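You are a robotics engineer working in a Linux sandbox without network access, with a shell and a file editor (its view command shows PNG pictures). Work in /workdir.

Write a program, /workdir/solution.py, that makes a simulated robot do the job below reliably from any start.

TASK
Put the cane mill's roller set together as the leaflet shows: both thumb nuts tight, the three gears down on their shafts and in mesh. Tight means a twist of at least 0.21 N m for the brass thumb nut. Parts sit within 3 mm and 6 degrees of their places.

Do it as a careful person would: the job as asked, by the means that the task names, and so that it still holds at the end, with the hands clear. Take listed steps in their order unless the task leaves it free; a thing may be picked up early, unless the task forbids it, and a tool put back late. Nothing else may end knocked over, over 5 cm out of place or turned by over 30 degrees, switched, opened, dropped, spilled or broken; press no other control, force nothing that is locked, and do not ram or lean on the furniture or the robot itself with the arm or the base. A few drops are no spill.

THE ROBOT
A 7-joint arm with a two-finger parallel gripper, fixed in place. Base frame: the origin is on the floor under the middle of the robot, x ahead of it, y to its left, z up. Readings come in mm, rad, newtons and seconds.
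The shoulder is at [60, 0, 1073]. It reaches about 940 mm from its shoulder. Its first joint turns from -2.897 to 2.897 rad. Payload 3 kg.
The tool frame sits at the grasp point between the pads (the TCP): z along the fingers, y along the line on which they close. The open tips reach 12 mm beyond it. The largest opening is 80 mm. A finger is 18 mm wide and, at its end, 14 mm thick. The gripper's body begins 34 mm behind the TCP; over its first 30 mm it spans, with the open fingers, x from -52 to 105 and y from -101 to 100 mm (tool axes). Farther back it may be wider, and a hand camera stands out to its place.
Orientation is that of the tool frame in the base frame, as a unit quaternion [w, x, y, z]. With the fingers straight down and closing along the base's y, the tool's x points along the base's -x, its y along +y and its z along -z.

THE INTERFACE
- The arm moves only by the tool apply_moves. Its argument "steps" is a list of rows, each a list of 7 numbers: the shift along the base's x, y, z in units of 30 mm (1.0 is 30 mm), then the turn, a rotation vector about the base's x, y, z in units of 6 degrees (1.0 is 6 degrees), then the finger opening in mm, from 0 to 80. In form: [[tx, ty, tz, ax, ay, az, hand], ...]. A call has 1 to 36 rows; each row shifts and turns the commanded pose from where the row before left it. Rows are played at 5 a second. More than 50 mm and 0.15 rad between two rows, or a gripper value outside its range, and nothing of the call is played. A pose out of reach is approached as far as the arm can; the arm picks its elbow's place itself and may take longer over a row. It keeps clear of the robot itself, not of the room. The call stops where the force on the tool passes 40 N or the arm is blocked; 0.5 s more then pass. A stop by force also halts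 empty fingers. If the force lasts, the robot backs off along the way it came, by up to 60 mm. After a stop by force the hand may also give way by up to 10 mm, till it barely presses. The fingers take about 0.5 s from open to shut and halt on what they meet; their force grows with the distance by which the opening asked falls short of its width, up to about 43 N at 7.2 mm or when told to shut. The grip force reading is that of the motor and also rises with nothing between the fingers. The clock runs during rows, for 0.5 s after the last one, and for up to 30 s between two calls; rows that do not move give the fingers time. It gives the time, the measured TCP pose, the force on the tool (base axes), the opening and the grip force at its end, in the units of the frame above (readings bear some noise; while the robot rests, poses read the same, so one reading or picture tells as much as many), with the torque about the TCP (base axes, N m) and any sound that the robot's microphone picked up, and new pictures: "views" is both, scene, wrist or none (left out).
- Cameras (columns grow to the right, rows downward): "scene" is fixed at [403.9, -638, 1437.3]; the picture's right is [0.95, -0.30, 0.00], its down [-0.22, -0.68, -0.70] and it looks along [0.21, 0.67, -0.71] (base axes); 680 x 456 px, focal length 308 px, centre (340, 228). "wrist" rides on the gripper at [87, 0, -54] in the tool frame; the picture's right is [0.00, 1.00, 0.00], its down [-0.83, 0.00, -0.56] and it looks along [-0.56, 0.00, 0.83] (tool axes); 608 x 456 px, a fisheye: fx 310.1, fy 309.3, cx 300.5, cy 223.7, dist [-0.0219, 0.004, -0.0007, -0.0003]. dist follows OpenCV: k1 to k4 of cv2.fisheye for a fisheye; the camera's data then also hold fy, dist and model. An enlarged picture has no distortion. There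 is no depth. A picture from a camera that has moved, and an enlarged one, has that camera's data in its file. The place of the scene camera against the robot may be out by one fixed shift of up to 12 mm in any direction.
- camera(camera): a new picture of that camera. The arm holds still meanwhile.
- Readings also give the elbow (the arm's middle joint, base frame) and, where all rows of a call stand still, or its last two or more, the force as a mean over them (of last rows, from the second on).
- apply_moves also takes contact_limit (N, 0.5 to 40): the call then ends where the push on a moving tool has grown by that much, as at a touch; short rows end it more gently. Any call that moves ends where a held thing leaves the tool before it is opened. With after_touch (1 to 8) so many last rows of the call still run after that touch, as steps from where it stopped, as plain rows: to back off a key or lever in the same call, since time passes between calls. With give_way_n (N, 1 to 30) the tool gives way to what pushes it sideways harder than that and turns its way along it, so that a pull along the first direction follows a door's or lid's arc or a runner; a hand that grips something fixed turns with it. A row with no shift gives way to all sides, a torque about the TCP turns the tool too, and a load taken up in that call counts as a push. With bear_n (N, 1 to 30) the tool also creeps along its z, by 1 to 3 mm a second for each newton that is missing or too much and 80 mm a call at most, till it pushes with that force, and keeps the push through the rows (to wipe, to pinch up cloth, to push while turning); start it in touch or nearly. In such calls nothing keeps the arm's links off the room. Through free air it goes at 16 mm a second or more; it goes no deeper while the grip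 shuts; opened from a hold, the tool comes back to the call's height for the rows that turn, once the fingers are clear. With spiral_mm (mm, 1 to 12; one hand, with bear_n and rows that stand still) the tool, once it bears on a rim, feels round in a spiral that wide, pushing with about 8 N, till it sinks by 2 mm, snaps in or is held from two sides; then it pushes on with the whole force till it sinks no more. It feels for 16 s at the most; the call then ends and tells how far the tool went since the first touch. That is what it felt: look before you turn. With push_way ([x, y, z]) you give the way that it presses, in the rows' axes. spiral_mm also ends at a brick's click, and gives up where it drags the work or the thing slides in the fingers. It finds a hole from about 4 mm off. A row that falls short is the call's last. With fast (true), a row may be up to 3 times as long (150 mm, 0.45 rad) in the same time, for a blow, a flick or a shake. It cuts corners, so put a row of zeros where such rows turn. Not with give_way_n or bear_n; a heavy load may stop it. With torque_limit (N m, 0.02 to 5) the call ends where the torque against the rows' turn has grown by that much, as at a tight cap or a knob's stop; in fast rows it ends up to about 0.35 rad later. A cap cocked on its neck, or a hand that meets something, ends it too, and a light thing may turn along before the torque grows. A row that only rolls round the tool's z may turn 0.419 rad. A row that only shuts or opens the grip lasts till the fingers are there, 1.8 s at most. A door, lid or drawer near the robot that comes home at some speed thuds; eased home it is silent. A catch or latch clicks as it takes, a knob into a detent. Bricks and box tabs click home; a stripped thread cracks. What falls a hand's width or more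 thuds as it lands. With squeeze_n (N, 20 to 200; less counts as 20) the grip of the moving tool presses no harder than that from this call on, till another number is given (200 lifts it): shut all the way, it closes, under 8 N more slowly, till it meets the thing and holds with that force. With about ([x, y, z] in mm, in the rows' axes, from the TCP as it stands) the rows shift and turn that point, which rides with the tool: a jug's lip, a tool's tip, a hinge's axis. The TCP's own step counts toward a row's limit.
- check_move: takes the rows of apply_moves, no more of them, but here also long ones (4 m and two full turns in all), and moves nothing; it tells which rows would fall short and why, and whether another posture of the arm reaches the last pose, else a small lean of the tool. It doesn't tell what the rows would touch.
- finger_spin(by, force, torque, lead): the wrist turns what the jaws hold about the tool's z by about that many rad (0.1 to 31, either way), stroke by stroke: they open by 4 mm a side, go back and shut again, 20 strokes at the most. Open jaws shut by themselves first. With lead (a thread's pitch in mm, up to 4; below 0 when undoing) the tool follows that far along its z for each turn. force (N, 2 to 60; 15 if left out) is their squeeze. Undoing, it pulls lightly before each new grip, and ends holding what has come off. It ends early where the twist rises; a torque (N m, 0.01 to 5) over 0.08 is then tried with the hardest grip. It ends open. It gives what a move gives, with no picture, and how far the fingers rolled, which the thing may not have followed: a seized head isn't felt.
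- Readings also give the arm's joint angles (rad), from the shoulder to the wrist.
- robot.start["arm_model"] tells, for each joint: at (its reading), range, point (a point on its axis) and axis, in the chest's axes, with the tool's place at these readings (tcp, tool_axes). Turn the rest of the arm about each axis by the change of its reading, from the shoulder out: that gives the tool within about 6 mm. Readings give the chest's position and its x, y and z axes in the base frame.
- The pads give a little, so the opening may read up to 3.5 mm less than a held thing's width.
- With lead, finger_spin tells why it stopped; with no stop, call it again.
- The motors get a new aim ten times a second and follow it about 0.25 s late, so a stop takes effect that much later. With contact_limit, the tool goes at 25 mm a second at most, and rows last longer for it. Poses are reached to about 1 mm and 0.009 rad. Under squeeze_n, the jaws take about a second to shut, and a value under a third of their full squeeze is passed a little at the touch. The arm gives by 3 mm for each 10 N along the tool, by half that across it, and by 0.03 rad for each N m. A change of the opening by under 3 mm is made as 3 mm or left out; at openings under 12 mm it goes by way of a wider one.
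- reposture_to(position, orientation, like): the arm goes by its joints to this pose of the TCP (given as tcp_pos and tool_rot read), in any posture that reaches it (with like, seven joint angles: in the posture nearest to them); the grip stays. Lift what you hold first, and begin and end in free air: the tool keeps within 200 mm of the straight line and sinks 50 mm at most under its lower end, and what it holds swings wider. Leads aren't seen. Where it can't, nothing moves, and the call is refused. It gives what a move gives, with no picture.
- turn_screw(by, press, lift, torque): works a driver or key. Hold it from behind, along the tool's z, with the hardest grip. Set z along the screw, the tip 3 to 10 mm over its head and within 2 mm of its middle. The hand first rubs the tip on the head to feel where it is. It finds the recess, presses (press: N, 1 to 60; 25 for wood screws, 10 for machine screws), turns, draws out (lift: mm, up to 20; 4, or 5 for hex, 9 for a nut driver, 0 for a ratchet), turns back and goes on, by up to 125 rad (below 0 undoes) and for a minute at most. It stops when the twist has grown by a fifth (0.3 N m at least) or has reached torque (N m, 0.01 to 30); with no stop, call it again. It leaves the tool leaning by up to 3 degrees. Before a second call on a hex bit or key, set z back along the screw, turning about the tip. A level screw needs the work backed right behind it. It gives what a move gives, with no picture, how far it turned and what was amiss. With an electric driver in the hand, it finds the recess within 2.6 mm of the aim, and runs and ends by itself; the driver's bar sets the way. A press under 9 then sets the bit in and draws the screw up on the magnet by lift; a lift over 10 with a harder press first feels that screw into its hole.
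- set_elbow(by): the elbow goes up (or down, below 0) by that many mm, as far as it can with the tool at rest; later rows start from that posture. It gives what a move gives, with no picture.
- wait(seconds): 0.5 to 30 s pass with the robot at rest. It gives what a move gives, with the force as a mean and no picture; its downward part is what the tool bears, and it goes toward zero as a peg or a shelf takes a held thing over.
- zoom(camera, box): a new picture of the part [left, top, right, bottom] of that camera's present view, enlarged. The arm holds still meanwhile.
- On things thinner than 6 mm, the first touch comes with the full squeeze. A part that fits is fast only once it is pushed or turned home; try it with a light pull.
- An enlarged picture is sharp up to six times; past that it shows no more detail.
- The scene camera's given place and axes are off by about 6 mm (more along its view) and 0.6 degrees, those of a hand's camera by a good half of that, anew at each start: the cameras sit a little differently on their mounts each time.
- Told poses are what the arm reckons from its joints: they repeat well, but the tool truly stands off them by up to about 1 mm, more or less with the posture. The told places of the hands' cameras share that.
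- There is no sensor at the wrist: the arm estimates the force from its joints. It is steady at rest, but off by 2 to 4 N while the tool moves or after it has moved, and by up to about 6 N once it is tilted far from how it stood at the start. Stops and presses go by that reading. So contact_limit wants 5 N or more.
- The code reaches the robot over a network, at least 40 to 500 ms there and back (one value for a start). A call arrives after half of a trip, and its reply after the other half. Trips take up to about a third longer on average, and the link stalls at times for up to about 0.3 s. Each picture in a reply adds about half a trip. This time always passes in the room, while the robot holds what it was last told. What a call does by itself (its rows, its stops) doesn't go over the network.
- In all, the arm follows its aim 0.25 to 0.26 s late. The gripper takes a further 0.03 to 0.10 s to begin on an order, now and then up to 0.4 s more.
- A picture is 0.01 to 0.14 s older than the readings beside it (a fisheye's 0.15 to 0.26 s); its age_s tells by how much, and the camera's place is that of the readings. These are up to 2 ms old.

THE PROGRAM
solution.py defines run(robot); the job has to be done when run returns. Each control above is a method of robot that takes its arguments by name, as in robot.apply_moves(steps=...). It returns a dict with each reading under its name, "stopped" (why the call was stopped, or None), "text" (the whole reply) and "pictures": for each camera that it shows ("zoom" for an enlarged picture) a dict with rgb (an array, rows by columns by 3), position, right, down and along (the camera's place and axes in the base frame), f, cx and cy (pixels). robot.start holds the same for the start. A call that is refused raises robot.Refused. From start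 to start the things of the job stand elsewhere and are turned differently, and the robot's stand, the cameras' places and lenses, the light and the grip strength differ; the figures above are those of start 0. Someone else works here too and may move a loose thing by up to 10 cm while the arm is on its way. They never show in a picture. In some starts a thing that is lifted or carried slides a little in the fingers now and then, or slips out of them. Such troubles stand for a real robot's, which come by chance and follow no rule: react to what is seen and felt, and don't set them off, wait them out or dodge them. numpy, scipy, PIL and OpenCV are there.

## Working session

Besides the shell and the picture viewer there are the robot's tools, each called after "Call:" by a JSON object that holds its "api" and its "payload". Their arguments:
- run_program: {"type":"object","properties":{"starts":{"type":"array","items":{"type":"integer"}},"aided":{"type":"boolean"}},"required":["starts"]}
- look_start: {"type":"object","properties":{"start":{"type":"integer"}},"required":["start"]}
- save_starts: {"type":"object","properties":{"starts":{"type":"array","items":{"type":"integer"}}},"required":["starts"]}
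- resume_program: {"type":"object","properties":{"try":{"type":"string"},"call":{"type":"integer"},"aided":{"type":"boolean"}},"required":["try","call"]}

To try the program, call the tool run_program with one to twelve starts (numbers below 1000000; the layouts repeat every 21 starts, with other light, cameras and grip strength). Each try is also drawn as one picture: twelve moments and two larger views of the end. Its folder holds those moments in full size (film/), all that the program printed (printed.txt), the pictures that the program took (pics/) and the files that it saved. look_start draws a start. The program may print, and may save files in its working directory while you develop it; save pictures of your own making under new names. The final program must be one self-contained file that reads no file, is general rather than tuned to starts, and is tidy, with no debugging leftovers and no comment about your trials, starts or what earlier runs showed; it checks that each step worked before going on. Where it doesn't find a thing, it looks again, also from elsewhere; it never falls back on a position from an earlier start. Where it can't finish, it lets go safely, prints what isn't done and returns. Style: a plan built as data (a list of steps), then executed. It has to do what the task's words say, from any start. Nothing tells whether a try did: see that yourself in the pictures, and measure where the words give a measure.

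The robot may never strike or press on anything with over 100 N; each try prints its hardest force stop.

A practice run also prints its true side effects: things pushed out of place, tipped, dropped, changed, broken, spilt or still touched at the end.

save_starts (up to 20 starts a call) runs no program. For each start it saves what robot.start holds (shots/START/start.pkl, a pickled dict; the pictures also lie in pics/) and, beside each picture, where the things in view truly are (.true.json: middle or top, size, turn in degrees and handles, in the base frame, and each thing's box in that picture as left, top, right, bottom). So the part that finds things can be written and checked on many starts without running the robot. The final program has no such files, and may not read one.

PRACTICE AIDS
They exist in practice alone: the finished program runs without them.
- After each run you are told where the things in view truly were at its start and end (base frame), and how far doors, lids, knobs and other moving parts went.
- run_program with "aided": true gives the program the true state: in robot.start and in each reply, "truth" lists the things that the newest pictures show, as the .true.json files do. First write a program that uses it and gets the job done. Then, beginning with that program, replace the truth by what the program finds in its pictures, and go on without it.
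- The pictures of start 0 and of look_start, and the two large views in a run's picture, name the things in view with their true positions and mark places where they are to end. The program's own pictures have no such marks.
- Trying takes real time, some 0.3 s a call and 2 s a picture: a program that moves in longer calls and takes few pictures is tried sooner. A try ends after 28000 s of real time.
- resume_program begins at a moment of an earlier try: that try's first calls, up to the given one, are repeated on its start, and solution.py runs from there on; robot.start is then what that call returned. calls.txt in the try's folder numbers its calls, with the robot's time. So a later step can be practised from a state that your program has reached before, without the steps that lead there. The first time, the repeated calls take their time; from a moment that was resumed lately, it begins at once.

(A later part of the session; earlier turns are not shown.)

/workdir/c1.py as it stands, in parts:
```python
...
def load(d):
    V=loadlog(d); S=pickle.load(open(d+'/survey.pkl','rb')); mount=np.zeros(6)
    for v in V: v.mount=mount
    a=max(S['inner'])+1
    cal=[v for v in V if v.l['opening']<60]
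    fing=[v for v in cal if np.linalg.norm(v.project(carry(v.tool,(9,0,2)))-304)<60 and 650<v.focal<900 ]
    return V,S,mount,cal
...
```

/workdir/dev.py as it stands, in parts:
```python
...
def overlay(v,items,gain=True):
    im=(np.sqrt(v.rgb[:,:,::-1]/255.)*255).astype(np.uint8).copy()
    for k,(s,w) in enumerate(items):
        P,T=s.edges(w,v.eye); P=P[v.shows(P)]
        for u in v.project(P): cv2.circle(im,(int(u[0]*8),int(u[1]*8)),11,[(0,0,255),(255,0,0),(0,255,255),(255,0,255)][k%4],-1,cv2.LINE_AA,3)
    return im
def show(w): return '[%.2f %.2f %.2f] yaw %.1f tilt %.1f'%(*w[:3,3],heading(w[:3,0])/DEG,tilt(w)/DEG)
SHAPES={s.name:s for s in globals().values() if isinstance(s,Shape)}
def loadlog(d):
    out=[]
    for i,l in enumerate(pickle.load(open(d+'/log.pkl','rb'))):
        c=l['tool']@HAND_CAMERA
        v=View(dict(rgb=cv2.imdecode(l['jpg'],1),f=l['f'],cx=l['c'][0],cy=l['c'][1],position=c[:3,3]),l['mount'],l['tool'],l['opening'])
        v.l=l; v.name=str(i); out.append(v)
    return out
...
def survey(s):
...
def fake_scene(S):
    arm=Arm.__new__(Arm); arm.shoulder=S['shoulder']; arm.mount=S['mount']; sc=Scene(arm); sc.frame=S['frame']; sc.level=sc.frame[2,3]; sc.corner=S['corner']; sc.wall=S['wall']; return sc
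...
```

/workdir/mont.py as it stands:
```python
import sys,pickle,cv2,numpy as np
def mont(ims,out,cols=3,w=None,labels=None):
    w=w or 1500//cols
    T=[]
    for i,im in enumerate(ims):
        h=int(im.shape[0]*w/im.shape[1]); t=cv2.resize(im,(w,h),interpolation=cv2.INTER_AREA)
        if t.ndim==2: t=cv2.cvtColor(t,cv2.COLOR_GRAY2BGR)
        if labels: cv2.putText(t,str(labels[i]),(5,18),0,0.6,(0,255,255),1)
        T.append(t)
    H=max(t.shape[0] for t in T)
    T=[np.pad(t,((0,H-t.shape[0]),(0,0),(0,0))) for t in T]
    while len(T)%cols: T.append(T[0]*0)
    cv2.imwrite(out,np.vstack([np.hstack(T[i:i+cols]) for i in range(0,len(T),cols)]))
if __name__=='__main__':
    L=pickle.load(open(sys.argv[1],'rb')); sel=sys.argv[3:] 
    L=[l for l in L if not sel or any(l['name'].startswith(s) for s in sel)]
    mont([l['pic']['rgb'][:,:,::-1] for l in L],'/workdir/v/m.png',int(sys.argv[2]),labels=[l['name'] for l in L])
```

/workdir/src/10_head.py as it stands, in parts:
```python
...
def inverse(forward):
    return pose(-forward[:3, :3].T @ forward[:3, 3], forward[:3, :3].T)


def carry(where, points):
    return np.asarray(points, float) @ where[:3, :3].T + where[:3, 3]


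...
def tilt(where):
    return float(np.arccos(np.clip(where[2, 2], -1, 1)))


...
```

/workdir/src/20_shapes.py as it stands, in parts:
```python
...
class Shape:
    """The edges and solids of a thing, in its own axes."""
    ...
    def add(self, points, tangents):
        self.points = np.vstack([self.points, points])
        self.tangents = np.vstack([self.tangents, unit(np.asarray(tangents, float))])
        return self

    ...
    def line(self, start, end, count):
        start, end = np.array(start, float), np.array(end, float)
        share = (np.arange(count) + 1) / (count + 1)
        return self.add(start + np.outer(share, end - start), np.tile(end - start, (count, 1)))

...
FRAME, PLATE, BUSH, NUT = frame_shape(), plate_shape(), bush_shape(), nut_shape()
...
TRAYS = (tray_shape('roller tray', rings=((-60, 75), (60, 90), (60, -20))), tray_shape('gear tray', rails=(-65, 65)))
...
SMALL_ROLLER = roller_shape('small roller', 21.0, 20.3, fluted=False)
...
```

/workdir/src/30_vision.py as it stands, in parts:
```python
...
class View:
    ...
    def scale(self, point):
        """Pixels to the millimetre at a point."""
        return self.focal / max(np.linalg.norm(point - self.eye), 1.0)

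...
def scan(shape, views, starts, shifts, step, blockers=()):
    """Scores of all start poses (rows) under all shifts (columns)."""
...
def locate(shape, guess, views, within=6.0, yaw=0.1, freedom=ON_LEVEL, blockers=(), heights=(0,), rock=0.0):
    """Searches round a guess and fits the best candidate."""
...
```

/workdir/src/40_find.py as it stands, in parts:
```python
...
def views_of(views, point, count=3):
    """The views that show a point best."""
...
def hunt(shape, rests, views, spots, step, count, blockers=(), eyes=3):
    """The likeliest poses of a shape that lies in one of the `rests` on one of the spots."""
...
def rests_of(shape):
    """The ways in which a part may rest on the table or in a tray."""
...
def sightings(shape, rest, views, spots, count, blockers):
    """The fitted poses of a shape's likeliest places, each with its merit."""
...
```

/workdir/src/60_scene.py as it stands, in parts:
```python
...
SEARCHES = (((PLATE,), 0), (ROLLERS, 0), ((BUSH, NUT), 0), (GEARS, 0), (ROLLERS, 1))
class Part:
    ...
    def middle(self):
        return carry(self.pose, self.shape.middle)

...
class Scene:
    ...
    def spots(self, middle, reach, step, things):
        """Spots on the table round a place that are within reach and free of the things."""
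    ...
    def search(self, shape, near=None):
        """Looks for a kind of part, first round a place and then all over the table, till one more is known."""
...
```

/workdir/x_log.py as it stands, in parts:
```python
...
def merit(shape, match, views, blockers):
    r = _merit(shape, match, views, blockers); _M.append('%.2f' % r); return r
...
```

View /workdir/v/m.png

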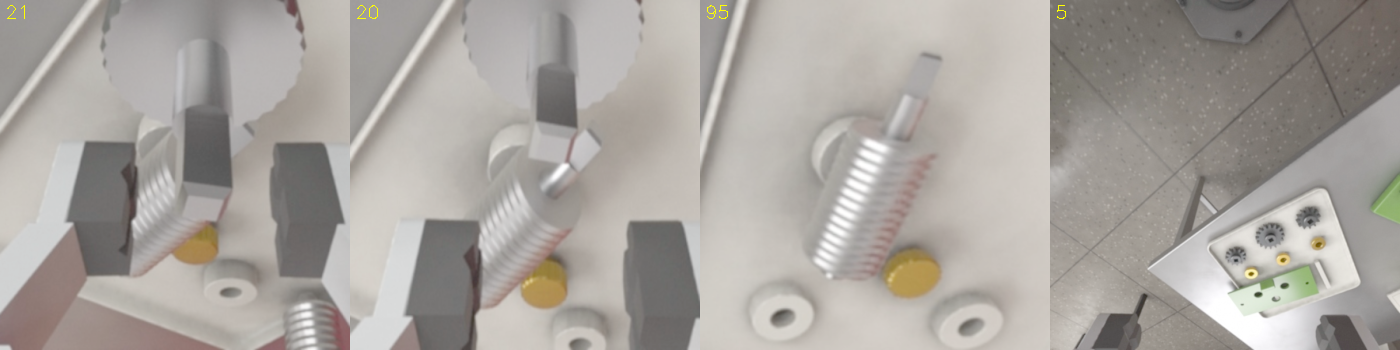

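```bash
cd /workdir; for s in 42 44 47 51 58 59 57 46; do echo == $s; grep -E " measure " runs/034_start$s/log.txt | awk '{for(i=1;i<=NF;i++) if($i=="moved" && $(i+1)>2.5 && $(i+1)<20) print}' | cut -c1-100 | head -7; done; echo; sed -n '/bearing plate done/,/first thumb nut done/p' runs/034_start47/log.txt | grep -v "play {" | cut -c1-130 | head -16
```

```text
== 42
t225 v37 measure [ 13.94   0.03 -10.42] slant 131.2 moved 7.27 m0.00,0.83
t267 v42 measure [75.65 -0.09 60.9 ] slant 52.8 moved 9.96 m0.40,0.63
t867 v100 measure [ 1.89 -0.14 17.09] slant 5.4 moved 2.51 m0.48,0.63
== 44
== 47
== 51
t431 v78 measure [-66.72  -0.03  71.61] slant -42.5 moved 4.15 m0.59,0.81
t711 v109 measure [ 5.62 -0.34 15.42] slant 10.8 moved 6.04 m0.44,0.78
== 58
t159 v26 measure [  4.14  -0.17 102.28] slant 5.3 moved 4.71 m0.58,0.57
t172 v29 measure [  4.41  -0.2  105.15] slant 5.3 moved 2.89 m0.45,0.48
t172 v29 measure [  4.41  -0.2  105.15] slant 5.3 moved 2.89 m
== 59
t243 v46 measure [57.88 -0.25 81.04] slant 35.9 moved 5.54 m0.44,0.61
== 57
t188 v33 measure [-47.91   0.12  88.59] slant -27.5 moved 4.21 m0.51,0.73
t286 v51 measure [48.03 -0.23 86.83] slant 28.1 moved 5.33 m0.49,0.70
== 46
t119 v24 measure [ -0.48   0.1  102.83] slant -0.1 moved 4.88 m0.54,0.54
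t221 v44 measure [57.25 -0.19 80.93] slant 36.1 moved 7.94 m0.38,0.65
t228 v46 measure [-17.22  -0.09  98.73] slant -11.1 moved 4.97 m0.49,0.63
t685 v99 measure [ 0.39  0.01 16.3 ] slant 0.2 moved 3.68 m0.83,0.86
t746 v111 measure [ 3.85 -0.04 16.86] slant 5.5 moved 4.86 m0.48,0.77
t782 v120 measure [-0.56 -0.13 15.09] slant -0.1 moved 4.61 m0.86,0.85
t856 v133 measure [ 3.69 -0.03 16.98] slant 5.6 moved 4.80 m0.48,0.80

t257 v51 carry_out ===== bearing plate done; call 175 cpu 48 rss 330 dq -1
t263 v52 sight thumb nut [825.60 333.19 743.78] yaw 0.0 tilt 0.0 m0.78
t265 v53 sight thumb nut [825.61 333.26 743.78] yaw -0.0 tilt 0.0 m0.74
t265 v53 approach lean20 tw28 d702 lasting True op44
t271 v54 measure [ 4.76 -0.04 16.8 ] slant 20.0 moved 0.20 m0.68,0.71
t276 v55 measure [ 4.76 -0.06 16.81] slant 20.0 moved 0.02 m0.71,0.73
t279 v55 lower to -3.0: [ 0.29  0.35 -0.12]
t281 v55 set_down 
t287 v56 sight thumb nut [705.31 218.36 739.79] yaw -59.6 tilt 0.0 m0.77
t289 v57 sight thumb nut [705.22 218.40 739.77] yaw -59.7 tilt 0.0 m0.77
t289 v57 approach lean5 tw-50 d593 lasting True op44
t295 v58 measure [ 1.38 -0.04 16.6 ] slant 5.1 moved 0.04 m0.83,0.83
t297 v59 measure [ 1.38 -0.04 16.6 ] slant 5.2 moved 0.00 m0.85,0.84
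t300 v59 lower to -3.0: [0.47 0.1  0.05]
t303 v59 set_down 
t306 v60 sight thumb nut [705.75 218.03 739.79] yaw -59.6 tilt 0.0 m0.77
```

```bash
cd /workdir; sed -n '/first thumb nut done/,/second thumb nut done/p' runs/034_start51/log.txt | grep -v "play {'sq" | cut -c1-150 | head -75; grep -h "40 N\|passed" runs/034_start{46,51,59}/log.txt | cut -c1-200
```

```text
t659 v101 carry_out ===== first thumb nut done; call 392 cpu 106 rss 387 dq -10
t664 v102 sight thumb nut [469.69 362.89 748.86] yaw 0.1 tilt 0.0 m0.75
t668 v103 sight thumb nut [469.05 362.71 746.63] yaw -0.1 tilt 0.0 m0.74
t668 v103 approach lean0 tw58 d470 lasting True op44
t671 v103 play {'contact_limit': 10} [469.1 362.5 762.4] F[ 1.1  1.8 -1. ] op44.4 g0  
t675 v104 measure [-0.14 -0.23 17.26] slant 0.2 moved 1.52 m0.65,0.71
t682 v105 follow_frame [384.18 513.48 739.87] yaw 56.8 tilt 0.0 sh0.74
t682 v106 measure [-0.14 -0.39 17.2 ] slant 0.2 moved 0.17 m0.68,0.77
t686 v107 measure [-0.14 -0.48 17.21] slant 0.2 moved 0.09 m0.61,0.72
t689 v107 play {'contact_limit': 6.5} [335.4 438.5 879.1] F[-1.2  3.7 -0.3] op31.3 g31  TOUCH
t689 v107 lower to -2.0: [0.01 0.45 7.83]
t694 v107 roll [335.8 438.1 877.6] F[-1.3  0.6  0.6] M[ 0.03 -0.12  0.14] op31.3 g31 miss 0.5 
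t696 v107 play {'contact_limit': 6.5} [335.4 437.6 884.6] F[-0.8  0.3 -2.5] op31.3 g32  
t697 v107 play {'contact_limit': 6.5} [335.4 437.6 884.6] F[-0.8  0.4 -2.5] op31.3 g31  
t697 v107 held_fast False
t702 v107 play {'contact_limit': 20} [335.6 437.4 929. ] F[-1.1  1.9 -3.2] op31.3 g31  
t702 v107 recover 
t711 v108 follow_frame [383.89 513.42 739.87] yaw 56.8 tilt 0.0 sh0.75
t711 v109 measure [ 5.62 -0.34 15.42] slant 10.8 moved 6.04 m0.44,0.78
t721 v110 measure [ 5.63 -0.3  15.46] slant 10.8 moved 0.05 m0.77,0.77
t725 v110 play {'contact_limit': 6.5} [246.3 534.4 757.2] F[0.  0.5 2.1] op31.3 g31  TOUCH
t725 v110 lower to -3.0: [-0.1   0.51  1.08]
t729 v110 set_down 
t733 v111 sight thumb nut [245.58 533.89 745.24] yaw -92.0 tilt 0.3 m0.79
t736 v112 sight thumb nut [246.35 534.03 742.90] yaw -92.8 tilt 0.3 m0.67
t736 v112 approach lean5 tw-62 d481 lasting True op44
t738 v112 play {'contact_limit': 10} [245.4 533.7 759.9] F[ 0.3  1.6 -0.6] op44.2 g0  
t742 v113 measure [ 1.01 -0.03 18.81] slant 4.7 moved 1.73 m0.74,0.74
t749 v114 measure [ 1.01 -0.13 18.88] slant 4.6 moved 0.12 m0.73,0.72
t753 v114 play {'contact_limit': 6.5} [223.8 552.7 760.2] F[-0.3  1.2  2.1] op30.9 g31  TOUCH
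t753 v114 lower to -3.0: [-0.06 -0.22  1.44]
t756 v114 set_down 
t758 v115 sight thumb nut [223.97 553.19 746.32] yaw -0.6 tilt 0.1 m0.81
t761 v116 sight thumb nut [223.91 553.85 743.50] yaw -0.8 tilt 0.1 m0.73
t761 v116 approach lean0 tw26 d501 lasting True op44
t764 v116 play {'contact_limit': 10} [223.9 554.2 759.1] F[-0.9  1.8 -1.4] op44.0 g0  
t768 v117 measure [ 0.12 -0.07 17.58] slant -0.0 moved 1.98 m0.74,0.69
t775 v118 follow_frame [383.95 513.47 739.87] yaw 56.8 tilt 0.0 sh0.76
t775 v119 measure [ 0.12 -0.24 17.51] slant -0.0 moved 0.19 m0.75,0.75
t780 v120 measure [ 0.12 -0.27 17.52] slant -0.0 moved 0.03 m0.70,0.71
t782 v120 play {'contact_limit': 6.5} [334.6 437.7 880. ] F[ 0.7  0.  -0.6] op31.3 g32  TOUCH
t782 v120 lower to -2.0: [-0.25 -0.09  8.42]
t787 v120 roll [335.2 438.4 879.9] F[ 0.9 -1.2  3.3] M[ 0.   -0.25  0.02] op31.3 g31 miss 0.5 
t789 v120 play {'contact_limit': 6.5} [334.9 438.1 885.1] F[-0.4  0.3 -3.5] op31.3 g31  
t790 v120 play {'contact_limit': 6.5} [334.9 438.1 885. ] F[-0.4  0.2 -3.6] op31.3 g31  
t790 v120 held_fast False
t794 v120 play {'contact_limit': 20} [335.  437.5 930.5] F[-0.9  1.6 -2.4] op31.3 g32  
t794 v120 recover 
t803 v121 measure [ 0.13 -0.24 17.85] slant -0.0 moved 0.33 m0.74,0.74
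t807 v121 play {'contact_limit': 6.5} [204.  494.3 759.2] F[ 0.6  1.1 -1.1] op31.3 g31  TOUCH
t807 v121 lower to -3.0: [0.33 0.93 1.48]
t811 v121 set_down 
t814 v122 sight thumb nut [202.73 493.26 747.00] yaw 30.7 tilt 0.1 m0.82
t817 v123 sight thumb nut [202.54 493.38 744.48] yaw 30.8 tilt 0.1 m0.74
t817 v123 approach lean5 tw36 d451 lasting True op44
t819 v123 play {'contact_limit': 10} [202.  493.4 762. ] F[ 0.   3.6 -1.2] op44.2 g0  
t823 v124 measure [-1.39 -0.04 19.37] slant -4.8 moved 2.30 m0.76,0.76
t826 v125 measure [-1.39 -0.06 19.36] slant -4.8 moved 0.02 m0.75,0.75
t831 v125 play {'contact_limit': 6.5} [203.8 494.2 761.6] F[-0.6  0.  -0.5] op30.4 g31  TOUCH
t831 v125 lower to -3.0: [-0.02  0.63  2.32]
t833 v125 set_down 
t836 v126 sight thumb nut [204.15 494.01 747.12] yaw 30.2 tilt 0.2 m0.81
t839 v127 sight thumb nut [203.89 494.06 744.53] yaw 30.2 tilt 0.2 m0.74
t839 v127 approach lean5 tw36 d452 lasting True op44
t842 v127 play {'contact_limit': 10} [203.9 494.8 760.9] F[-0.4  1.6 -0.9] op44.5 g0  
t846 v128 measure [-0.81 -0.08 18.77] slant -5.1 moved 2.00 m0.76,0.68
t849 v129 measure [-0.81 -0.11 18.77] slant -5.1 moved 0.03 m0.75,0.76
t853 v129 play {'contact_limit': 6.5} [204.  494.3 761.5] F[1.  1.1 1.7] op30.6 g31  TOUCH
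t853 v129 lower to -3.0: [0.42 0.06 2.87]
t856 v129 set_down 
t1007 v168 search thumb nut missing 0 ['[16.84 810.70 742.31] yaw -0.0 tilt 0.0']
t1007 v169 sight TROUBLE the thumb nut was not where it had been
t1007 v169 approach TROUBLE the thumb nut was not where it had been
t1012 v168 play {'contact_limit': 20} [ 775.6  285.2 1014.7] F[ 1.   1.3 -3.2] op79.6 g0  
t1012 v168 recover 
t838 v129 play {'contact_limit': 27} [772.6 111.8 868. ] F[ 0.2 -1.1  0. ] op30.7 g22  stopped in row 4: the force on the tool passed its limit at 40 N (the readings are from af
t1070 v178 play {'contact_limit': 6.5} [334.1 438.5 877.6] F[ 1.5  2.4 -2.3] op28.9 g31  stopped in row 5: the force on the tool passed its limit at 40 N (the readings are from af
t479 v80 play {'contact_limit': 6.5} [858.8  90.6 877.2] F[-4.9  0.5  0.1] op28.9 g28  stopped in row 5: the force on the tool passed its limit at 40 N (the readings are from af
```

```bash
cd /workdir; grep -B3 -A22 "passed its" runs/034_start59/log.txt | cut -c1-140 | grep -v "play {'sq"; grep -B2 -A4 "passed its" runs/034_start51/log.txt | cut -c1-330;  grep "parts done" runs/034_start*/log.txt | sed 's/t[0-9].*missing//'; grep -h "nut_on" runs/034_start*/log.txt | cut -d' ' -f3- | tr '\n' ';'
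```

```text
t474 v78 follow_frame [774.21 63.78 740.41] yaw -161.9 tilt 0.0 sh0.82
t474 v79 measure [ 0.37 -0.03 16.47] slant 0.0 moved 0.04 m0.76,0.82
t477 v80 measure [ 0.37 -0.05 16.49] slant 0.0 moved 0.03 m0.75,0.77
t479 v80 play {'contact_limit': 6.5} [858.8  90.6 877.2] F[-4.9  0.5  0.1] op28.9 g28  stopped in row 5: the force on the tool passed its li
t479 v80 lower to -2.0: [-0.71 -1.16  6.09]
t483 v80 roll [859.4  90.4 876.8] F[-10.5  -1.6   1. ] M[ 0.16 -0.44  0.08] op28.6 g28 miss 0.4 
t485 v80 play {'contact_limit': 6.5} [859.4  90.4 876.8] F[-3.1 -1.3 -0.3] op28.6 g28  TOUCH
t486 v80 play {'contact_limit': 6.5} [859.4  90.5 876.8] F[-1.   0.2 -1. ] op28.6 g28  TOUCH
t486 v80 held_fast True
t496 v80 roll [859.7  90.6 874.7] F[ 0.5 -2.5  0.6] M[-0.04 -0.39 -0.14] op29.2 g16 miss 0.3 
t507 v80 roll [859.5  90.7 873.1] F[-5.7 -4.3  1.1] M[ 0.19 -0.33 -0.17] op29.2 g16 miss 0.4 
t517 v80 roll [859.5  90.8 872.1] F[-6.9 -4.1  0.4] M[ 0.07 -0.31 -0.08] op29.2 g16 miss 0.6 
t528 v80 roll [859.5  90.7 871.3] F[-3.4 -3.1  1. ] M[ 0.12 -0.14 -0.02] op29.2 g16 miss 0.4 
t539 v80 roll [859.6  90.3 870. ] F[-5.7 -4.   1.2] M[ 0.14 -0.17 -0.1 ] op28.9 g15 miss 0.5 
t550 v80 roll [859.7  89.9 871. ] F[-7.2 -3.1  1.2] M[ 0.03 -0.23  0.08] op29.2 g17 miss 0.4 
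t560 v80 play {'torque_limit': 0.23} [859.8  90.8 870.7] F[-0.2 -0.2  0.9] op29.2 g28  M[-0.03 -0.19 -0.15] stopped in row 2: the torque gre
t560 v80 resists True
t565 v80 roll [859.8  88.5 870.9] F[-4.6 -2.8  0.1] M[-0.09 -0.08  0.03] op28.9 g16 miss 0.2 
t1064 v177 measure [-0.13 -0.09 16.31] slant 0.1 moved 0.07 m0.75,0.74
t1068 v178 measure [-0.13 -0.09 16.32] slant 0.1 moved 0.01 m0.76,0.77
t1070 v178 play {'contact_limit': 6.5} [334.1 438.5 877.6] F[ 1.5  2.4 -2.3] op28.9 g31  stopped in row 5: the force on the tool passed its limit at 40 N (the readings are from af
t1070 v178 lower to -2.0: [-1.17  0.42  7.21]
t1075 v178 roll [332.9 438.  875.5] F[-4.1 -2.5  1. ] M[ 0.09 -0.12  0.09] op28.6 g31 miss 0.3 
t1077 v178 play {'contact_limit': 6.5} [332.9 438.  875.5] F[-0.6  0.  -0.2] op28.6 g31  TOUCH
t1078 v178 play {'contact_limit': 6.5} [332.9 438.  875.5] F[-0.5  0.4  0.2] op28.6 g30  TOUCH
runs/034_star {}
runs/034_star {}
runs/034_star {}
runs/034_star {}
runs/034_star {}
runs/034_star {'small roller': 1, 'thumb nut': -1, 'bush': 1}
runs/034_star {'small roller': 1}
runs/034_star {}
runs/034_star {}
runs/034_star {}
nut_on [-1.28  0.89 -0.07] m0.76;nut_on [-0.09 -0.65 -0.18] m0.77;nut_on [-1.26  0.02 -0.39] m0.74;nut_on [ 0.69  0.34 -0.35] m0.74;nut_on [ 0.33 -0.51  0.03] m0.79;nut_on [-2.09 -0.61 -0.35] m0.76;nut_on [ 0.04  0.29 -0.41] m0.81;nut_on [-1.74  0.97 -0.21] m0.79;nut_on [ 0.65 -0.43 -0.26] m0.74;nut_on [-2.47 -0.69 -0.19] m0.73;nut_on [-0.75 -1.42 -0.33] m0.74;nut_on [-0.33 -0.47 -0.2 ] m0.76;nut_on [-1.55  2.24 -0.38] m0.72;nut_on [-0.83  1.39 -0.36] m0.74;nut_on [-0.89  0.45 -0.72] m0.78;nut_on [ 0.22 -0.49 -0.35] m0.82;
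```

```bash
cd /workdir; for s in 42 44 46 47 51 57 58 59; do echo $s full $(grep -m1 "squeeze_n': 200" runs/034_start$s/log.txt | grep -o ' g[0-9]*') soft $(grep "squeeze_n': 20}" runs/034_start$s/log.txt | grep -o ' g[0-9]*' | tr -d '\n g' | sed 's/../& /g') '| roll' $(grep " roll " runs/034_start$s/log.txt | grep -o ' g[0-9]*' | tr -d '\n g'| sed 's/../& /g') $(grep " resists " runs/034_start$s/log.txt | awk '{printf "%s", substr($4,1,1)}'); done; sed -n '/held_fast True/,/resists/p' runs/034_start59/log.txt | head -3; grep -n "" runs/034_start59/calls.txt | awk -F'[: ]' '$3>485 && $3<509' | cut -d: -f2 | tr '\n' ';'
```

```text
42 full g43 soft 22 17 17 17 18 17 17 23 22 17 17 17 17 17 17 22 23 | roll 43 21 17 17 17 20 19 18 21 43 22 21 17 16 17 20 20 19 TTTT
44 full g36 soft 18 18 18 18 18 18 18 22 22 18 18 18 17 18 17 22 22 | roll 36 17 22 21 21 21 19 21 20 21 36 21 21 18 18 17 21 21 20 TTTT
46 full g23 soft 22 21 22 22 22 22 22 22 22 22 22 22 22 23 22 22 22 22 22 | roll 22 22 21 22 22 22 22 22 21 22 22 22 22 22 22 22 22 22 22 22 FFTTFTFT
47 full g20 soft 21 22 22 21 21 21 21 20 21 20 21 21 21 21 21 20 21 | roll 21 21 21 21 22 20 21 21 22 21 21 21 21 21 20 21 21 21 21 TTFTT
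51 full g31 soft 19 18 18 18 18 18 18 19 19 18 18 18 18 18 19 18 19 18 | roll 31 17 18 19 18 17 18 18 17 31 31 31 18 18 18 18 18 18 18 17 18 TTTT
57 full g30 soft 19 18 18 18 18 17 18 18 18 19 18 19 18 18 18 18 17 18 19 18 | roll 30 17 18 18 18 16 17 17 18 15 30 18 18 18 17 17 18 17 18 FTTTT
58 full g30 soft 18 18 17 18 18 17 18 19 18 18 18 18 18 18 17 17 19 18 | roll 30 16 16 17 16 17 19 17 17 30 16 17 17 17 17 20 19 17 17 TTTT
59 full g28 soft 18 18 17 17 17 17 17 17 17 17 17 17 17 17 17 17 17 | roll 29 17 15 16 15 16 17 17 17 28 16 16 16 16 15 17 16 16 TTTT
t353 v72 held_fast True
t359 v72 play {'squeeze_n': 20} [689.7  35.  876.3] F[-0.9 -0.9  0.2] op29.7 g18  
t363 v72 roll [688.3  36.  875.3] F[-8.6  1.5  2.8] M[ 0.05 -0.48 -0.12] op29.7 g17 miss 0.2 
325 485.1 s apply_moves;326 486.6 s apply_moves;327 487.7 s apply_moves;328 490.9 s apply_moves;329 491.8 s apply_moves;330 493.7 s apply_moves;331 496.9 s apply_moves;332 497.9 s apply_moves;333 501.1 s apply_moves;334 502.0 s apply_moves;335 503.7 s apply_moves;336 507.0 s apply_moves;337 508.3 s apply_moves;
```

```bash
cd /workdir; export OMP_NUM_THREADS=1 OPENBLAS_NUM_THREADS=1; python - <<'E'
import json,glob
for s in range(20):
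    T={}
    for f in glob.glob('shots/%d/pics/*.true.json'%s):
        d=json.load(open(f)); d=d if isinstance(d,list) else d.get('things',d)
        for t in d:
            if isinstance(t,dict) and t.get('tilt',0)>2: T[tuple(t['centre'])]=(t['name'][:9],t['tilt'],t['centre'][2])
    if T: print(s,list(T.values()))
E
cat > c19.py <<'E'
from dev import *
# look-alike test: close-up pairs
import re
for s in (51,42,46,57,59):
    d='runs/034_start%d'%s; V=loadlog(d); L=[l for l in open(d+'/log.txt') if ' sight ' in l and 'TROUBLE' not in l]
    out=[]; seen=set()
    for a,b in zip(L,L[1:]):
        i,j=(int(x.split()[1][1:]) for x in (a,b))
        if j!=i+1: continue
        name=re.search(r'sight (.*) \[',b).group(1); sh=SHAPES[name]; w=[f for f in V[j].l['fits'] if f[0]==name][-1][1]
        if sh is PLATE or (name,round(w[0,3]/30)) in seen: continue
        seen.add((name,round(w[0,3]/30)))
        views=[V[i],V[j]]; grp=[k for k,_ in SEARCHES if sh in k][0]; r=[]
        for o in (sh,[x for x in grp if x is not sh][0]):
            rest=rests_of(o)[int(tilt(w)>.8)]
            m=locate(o,w,views,6,np.pi,rest.freedom,(),rock=rest.rock/2); r.append(merit(o,m,views,()))
        out.append('%s %.2f/%.2f'%(name[:1]+name.split()[-1][:1],*r))
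    print(s,' '.join(out))
E
python c19.py
```

```text
0 [('small mil', 106, 766.0)]
1 [('large mil', 90, 767.0)]
3 [('large mil', 90, 767.0), ('small mil', 105, 766.0)]
4 [('small mil', 90, 761.0)]
9 [('small mil', 104, 766.0)]
13 [('small mil', 90, 778.0)]
14 [('large mil', 90, 767.0), ('bearing p', 7, 769.0)]
15 [('large mil', 90, 767.0), ('small mil', 90, 765.0), ('small mil', 90, 765.0)]
16 [('large mil', 90, 767.0)]
17 [('small mil', 90, 761.0), ('bearing p', 3, 770.0)]
51 lr 0.61/0.37 sr 0.75/0.33 sr 0.59/0.31 tn 0.71/0.47 tn 0.60/0.90 tn 0.67/0.88 tn 0.77/0.47 bb 0.93/0.66 bb 0.90/0.69 bb 0.89/0.64 lg 0.82/0.36 sg 0.76/0.31 sg 0.79/0.37
42 lr 0.60/0.41 sr 0.73/0.36 sr 0.73/0.32 sr 0.62/0.30 tn 0.76/0.47 tn 0.75/0.44 bb 0.90/0.68 lg 0.86/0.37 sg 0.84/0.35
46 lr 0.70/0.39 sr 0.65/0.29 sr 0.65/0.28 sr 0.60/0.26 tn 0.76/0.47 tn 0.73/0.49 bb 0.87/0.62 bb 0.68/0.59 bb 0.91/0.64 lg 0.84/0.36 sg 0.85/0.32
57 lr 0.63/0.36 sr 0.76/0.47 sr 0.72/0.32 tn 0.75/0.48 tn 0.78/0.44 bb 0.91/0.62 bb 0.90/0.71
59 lr 0.66/0.35 sr 0.71/0.32 sr 0.56/0.30 sr 0.61/0.33 tn 0.76/0.57 tn 0.78/0.51 bb 0.90/0.70 bb 0.90/0.66 bb 0.88/0.67 lg 0.86/0.43 sg 0.85/0.37 sg 0.81/0.36
```

```bash
cd /workdir; export OMP_NUM_THREADS=1 OPENBLAS_NUM_THREADS=1; cat >> dev.py <<'E'
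def state_scene(d,k):
    D=pickle.load(open(d+'/states.pkl','rb'))[k][2]; sc=fake_scene(D); sc.leaflet=D['leaflet']; sc.level=D['level']
    sc.loose=[Part(SHAPES[n],w) for n,w in D['loose']]; sc.fitted=[(SHAPES[n],w) for n,w in D['fitted']]; sc.trays=[([t for t in TRAYS if t.name==n][0],w) for n,w in D['trays']]; return sc
E
cat > c20.py <<'E'
from dev import *
d='runs/034_start55'; V=loadlog(d); sc=state_scene(d,2)
print([(p.shape.name[:7],p.middle.round().tolist()) for p in sc.loose if p.shape in (NUT,BUSH)])
P=np.array([319,591,778.])
for views in (V[36:46],V[46:71]):
    things=sc.things(); rest=rests_of(SMALL_ROLLER)[1]; spots=sc.spots(sc.frame[:3,3],750,4,things)
    for g,s in hunt(SMALL_ROLLER,rest.poses,views,spots,4,8,things,1): print(carry(g,SMALL_ROLLER.middle).round(),round(s,2),end='; ')
    print()
    for w,_,p in sightings(SMALL_ROLLER,rest,views,sc.spots(P,40,4,things),1,things): print('near',round(w,2),carry(p,SMALL_ROLLER.middle).round(),show(p))
    print([(int(v.name),round(v.scale(P),2)) for v in views_of(views,P)])
E
python c20.py
```

```text
[('bush', [652.0, 264.0, 749.0]), ('bush', [703.0, 197.0, 750.0]), ('bush', [754.0, 129.0, 752.0]), ('thumb n', [166.0, 747.0, 749.0]), ('thumb n', [321.0, 679.0, 753.0])]
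[569. 102. 767.] 0.33; [773. 118. 767.] 0.3; [533. 142. 767.] 0.29; [553. 118. 767.] 0.29; [225. 450. 767.] 0.28; [197. 478. 767.] 0.28; [317. 594. 767.] 0.26; [509. 162. 767.] 0.26; 
near 0.48 [320. 592. 778.] [360.07 634.32 778.79] yaw 135.9 tilt 90.3
near 0.31 [337. 609. 779.] [296.30 566.93 777.68] yaw -43.8 tilt 89.2
[(44, np.float64(1.13)), (45, np.float64(1.04)), (37, np.float64(0.8))]
[ 929. -114.  767.] 0.36; [ 945. -130.  767.] 0.33; [ 905. -146.  767.] 0.31; [777. 114. 767.] 0.31; [337. 610. 767.] 0.3; [ 937. -158.  767.] 0.3; [ 993. -106.  767.] 0.28; [1025.  -98.  767.] 0.27; 
near 0.52 [320. 592. 778.] [360.53 634.62 778.42] yaw -43.2 tilt 90.6
near 0.38 [337. 610. 778.] [296.42 567.22 777.25] yaw -44.0 tilt 89.0
[(59, np.float64(1.39)), (58, np.float64(1.29)), (60, np.float64(1.29))]
```

```bash
cd /workdir; export OMP_NUM_THREADS=1 OPENBLAS_NUM_THREADS=1; cat > c21.py <<'E'
from dev import *
for s in (1,8,10,13,15,16,17,19):
    S=survey(s); D=pickle.load(open('sc/%d.pkl'%s,'rb')); views=S['inner']+S['outer']; C=D['corner']
    E=Shape('e').line((0,0,0),(0,450,0),60); xs=np.arange(800,1800,5.)
    sc=scan(E,views,[C],np.outer(xs,C[:3,0]),5)[0]
    B=Shape('b').line((0,0,0),(1200,0,0),100); ys=np.arange(400,1100,5.)
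    sb=scan(B,views,[C],np.outer(ys,C[:3,1]),5)[0]
    P=carry(inverse(C),[t['centre'] for t in S['truth'] if 'leaf' not in t['name']])
    print(s,xs[sc.argmax()],round(sc.max(),2),ys[sb.argmax()],round(sb.max(),2),'frame',carry(inverse(C),D['frame'][:3,3])[:2].round(),'parts',P.min(0)[:2].round(),P.max(0)[:2].round())
E
python c21.py
```

```text
1 880.0 0.0 400.0 0.16 frame [602. 204.] parts [156. 105.] [987. 287.]
8 800.0 0.0 470.0 0.14 frame [588. 204.] parts [164. 122.] [1011.  331.]
10 800.0 0.0 485.0 0.09 frame [581. 261.] parts [138.  97.] [1018.  269.]
13 800.0 0.0 460.0 0.13 frame [595. 247.] parts [135.  75.] [990. 268.]
15 800.0 0.0 475.0 0.11 frame [590. 239.] parts [171.  82.] [1014.  333.]
16 800.0 0.02 460.0 0.11 frame [600. 266.] parts [167.  69.] [1003.  333.]
17 800.0 0.0 410.0 0.04 frame [583. 264.] parts [70. 49.] [1001.  301.]
19 865.0 0.0 430.0 0.2 frame [600. 264.] parts [135. 114.] [1033.  315.]
```

```bash
cd /workdir; cat runs/034_start*/log.txt runs/023_start{22,35,29}/log.txt | grep " sight " | grep -v TROUBLE | sed 's/.*sight \([a-z ]*\) \[.* m/\1 /' | sort -k1,2 | awk '{k=$1 $2; if(NF==2)k=$1; v=$NF; if(!(k in lo)||v<lo[k]){lo2[k]=lo[k];lo[k]=v} n[k]++} END{for(k in n) print k,n[k],lo[k]}'; grep -h "follow_frame" runs/034_start*/log.txt | grep -o "sh[0-9.]*" | sort | head -12 | tr '\n' ' '; grep -B1 -A4 "not where it stood" runs/034_start51/log.txt | cut -c1-140; grep -A32 "second small roller done" runs/034_start42/log.txt | grep -v "play {'con" | cut -c1-130
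```

```text
largegear 18 0.79
largeroller 26 0.57
bearingplate 24 0.72
smallgear 36 0.73
bush 72 0.72
thumbnut 82 0.67
smallroller 66 0.47
sh0.64 sh0.66 sh0.68 sh0.68 sh0.71 sh0.71 sh0.72 sh0.72 sh0.73 sh0.73 sh0.74 sh0.74 t1454 v226 measure [-3.81  0.04 26.43] slant -9.9 moved 0.08 m0.75,0.76
t1461 v228 follow_frame TROUBLE the frame is not where it stood
t1467 v227 play {'contact_limit': 20} [ 307.2  508.9 1046.3] F[ 0.5  0.7 -1.9] op24.3 g31  
t1467 v227 recover 
t1470 v228 follow_frame [381.38 510.08 739.87] yaw 56.8 tilt 0.0 sh0.68
t1470 v229 remeasure [-33.05 -16.13 22.28] yaw -173.6 tilt 0.0 sh0.96
t306 v50 carry_out ===== second small roller done; call 167 cpu 61 rss 338 dq -36
t313 v51 sight bearing plate [719.36 -304.04 755.49] yaw 105.3 tilt 0.5 m0.86
t317 v52 sight bearing plate [719.39 -304.03 755.43] yaw 105.3 tilt 0.4 m0.83
t317 v52 approach lean0 tw-52 d682 lasting True op24
t321 v52 play {'squeeze_n': 200} [ 766.1 -291.9  775. ] F[-0.3 -0.2  2. ] op9.8 g43  
t325 v53 measure [  0.37 -48.81  19.59] slant -0.4 moved 0.36 m0.72,0.73
t332 v54 follow_frame [689.71 -2.90 739.38] yaw -176.2 tilt 0.0 sh0.92
t332 v55 measure [  0.36 -48.69  19.49] slant -0.4 moved 0.15 m0.78,0.79
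t337 v56 measure [  0.36 -48.72  19.55] slant -0.4 moved 0.07 m0.76,0.78
t342 v56 lower to -3.5: [ 0.57 -0.88 12.37]
t344 v56 lower to 14.4: [-0.08  0.25 13.87]
t345 v57 measure [  0.35 -48.68  19.3 ] slant -0.4 moved 0.25 m0.67,0.72
t348 v57 lower to -3.5: [-0.37  1.08 12.51]
t349 v57 lower to 14.5: [-0.03 -0.08 14.31]
t351 v57 lower to -3.5: [0.55 0.04 8.71]
t353 v57 lower to 10.7: [-0.71 -0.45 10.02]
t355 v57 lower to -3.5: [-0.87 -0.4   7.02]
t356 v57 lower to 9.0: [-0.67  0.04  8.11]
t357 v58 measure [ -1.22 -48.78  19.47] slant -3.6 moved 1.58 m0.41,0.70
t361 v58 lower to -3.5: [0.25 0.48 9.42]
t362 v58 lower to 11.4: [-0.42 -0.8   9.91]
--
t944 v111 carry_out ===== bush of the second small roller done; call 527 cpu 73 rss 338 dq -2
t952 v112 sight large gear [563.59 -311.52 743.37] yaw 4.5 tilt 0.0 m0.87
t955 v113 sight large gear [563.62 -311.53 743.38] yaw 4.5 tilt 0.0 m0.86
t955 v113 approach lean0 tw16 d514 lasting True op38
t959 v113 play {'squeeze_n': 200} [ 563.6 -311.3  768.4] F[ 0.2 -0.7  0.2] op24.4 g43  
t964 v114 measure [-0.24 -0.05 24.49] slant -0.4 moved 0.53 m0.73,0.73
t970 v115 follow_frame [689.64 -0.97 739.38] yaw -174.3 tilt 0.0 sh0.86
t970 v116 remeasure [0.62 19.45 22.19] yaw 169.8 tilt 0.0 sh1.00
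t970 v117 measure [-0.24 -0.07 24.51] slant -0.4 moved 0.02 m0.75,0.74
t975 v118 measure [-0.24 -0.06 24.5 ] slant -0.3 moved 0.01 m0.77,0.77
t980 v118 lower to -3.5: [ 0.36 -0.12  0.52]
t982 v118 lower to -9.0: [-0.04  0.08  0.52]
t986 v119 seen_on_seat [0.13 0.13 0.38] tilt 0.0 m0.89
t986 v119 carry_out ===== large gear done; call 554 cpu 77 rss 338 dq 2
t998 v120 sight small gear [570.39 -398.98 743.37] yaw 38.5 tilt 0.0 m0.83
t1002 v121 sight small gear [570.46 -399.04 743.39] yaw 38.5 tilt 0.0 m0.83
t1002 v121 approach lean0 tw17 d568 lasting True op38
t1006 v121 play {'squeeze_n': 200} [ 570.5 -398.7  769. ] F[ 1.1 -0.9  1.6] op24.1 g43  
t1009 v122 measure [-0.06 -0.03 25.02] slant 0.1 moved 0.60 m0.80,0.77
t1015 v123 follow_frame [688.62 -1.76 739.38] yaw -174.3 tilt 0.0 sh0.80
t1015 v124 remeasure [35.71 -17.43 22.25] yaw 150.6 tilt 0.0 sh0.96
t1015 v125 remeasure [-0.62 18.17 123.22] yaw 169.4 tilt 0.0 sh0.95
t1015 v126 measure [-0.06 -0.03 25.02] slant 0.1 moved 0.00 m0.76,0.77
t1022 v127 measure [-0.06 -0.04 25.02] slant 0.1 moved 0.01 m0.80,0.81
t1025 v127 lower to 20.0: [-0.44  0.78 21.01]
t1027 v127 lower to 9.5: [ 0.02  0.13 11.31]
```

```bash
cd /workdir; export OMP_NUM_THREADS=1 OPENBLAS_NUM_THREADS=1; for s in 42 44 46 47 51 57 58 59; do echo $s $(grep "follow_frame" runs/034_start$s/log.txt | head -7 | sed 's/.*\[\([-0-9.]*\) \([-0-9.]*\) .*yaw \([-0-9.]*\) .*/\1,\2,\3/' | awk -F, '{printf "%.1f,%.1f,%s  ", $1,$2,$3}'); done; python - <<'E'
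from dev import *
V=loadlog('runs/034_start42'); W=loadlog('runs/034_start51')
ims=[overlay(v,[(SHAPES[f[0]],f[1]) for f in v.l['fits'][-1:]]) for v in (V[54],W[227],W[228])]
print([(f[0],round(f[2],2)) for f in W[227].l['fits']])
mont(ims,'v/m.png',3,466,['54','227','228'])
E
```

```text
42 689.0,-1.2,-174.5 689.1,-1.0,-174.6 688.8,-0.9,-174.6 689.7,-2.9,-176.2 689.6,-3.1,-176.2 689.9,-0.8,-174.1 689.1,-1.0,-174.2
44 422.6,518.7,-128.1 422.4,518.9,-128.0 422.6,518.9,-128.1 424.6,517.6,-129.6 423.2,518.1,-128.0 422.6,517.1,-128.0 423.2,517.5,-128.4
46 770.8,148.6,69.4 771.1,148.9,69.3 770.9,148.9,69.4 769.9,150.1,70.2 770.9,150.4,69.6 770.8,150.3,69.7 770.1,150.3,69.3
47 764.5,98.8,29.6 764.3,98.9,29.5 764.4,98.9,29.5 765.2,97.9,28.6 764.5,99.2,29.1 765.2,98.7,29.2 764.3,99.1,28.6
51 382.5,513.5,57.2 382.5,513.4,57.2 382.6,513.6,57.2 382.4,513.6,57.2 383.2,513.5,57.4 384.2,513.5,56.8 383.9,513.4,56.8
57 490.1,499.0,-60.8 490.0,498.9,-60.8 489.9,499.1,-60.9 489.4,498.9,-61.0 489.9,499.4,-60.8 489.5,498.9,-61.1 489.0,498.7,-60.9
58 617.3,-409.9,-166.8 617.4,-409.8,-166.8 617.3,-409.9,-166.8 617.3,-409.9,-166.9 618.6,-410.9,-166.7 618.2,-410.2,-167.0 618.7,-409.2,-167.0
59 775.0,62.9,-161.9 775.1,63.0,-162.1 774.6,63.2,-162.0 774.5,63.3,-161.9 774.7,63.5,-161.7 774.2,63.8,-161.9 775.0,64.2,-161.9
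[('bearing plate', np.float64(0.53)), ('bearing plate', np.float64(0.26)), ('bearing plate', np.float64(0.25))]
```

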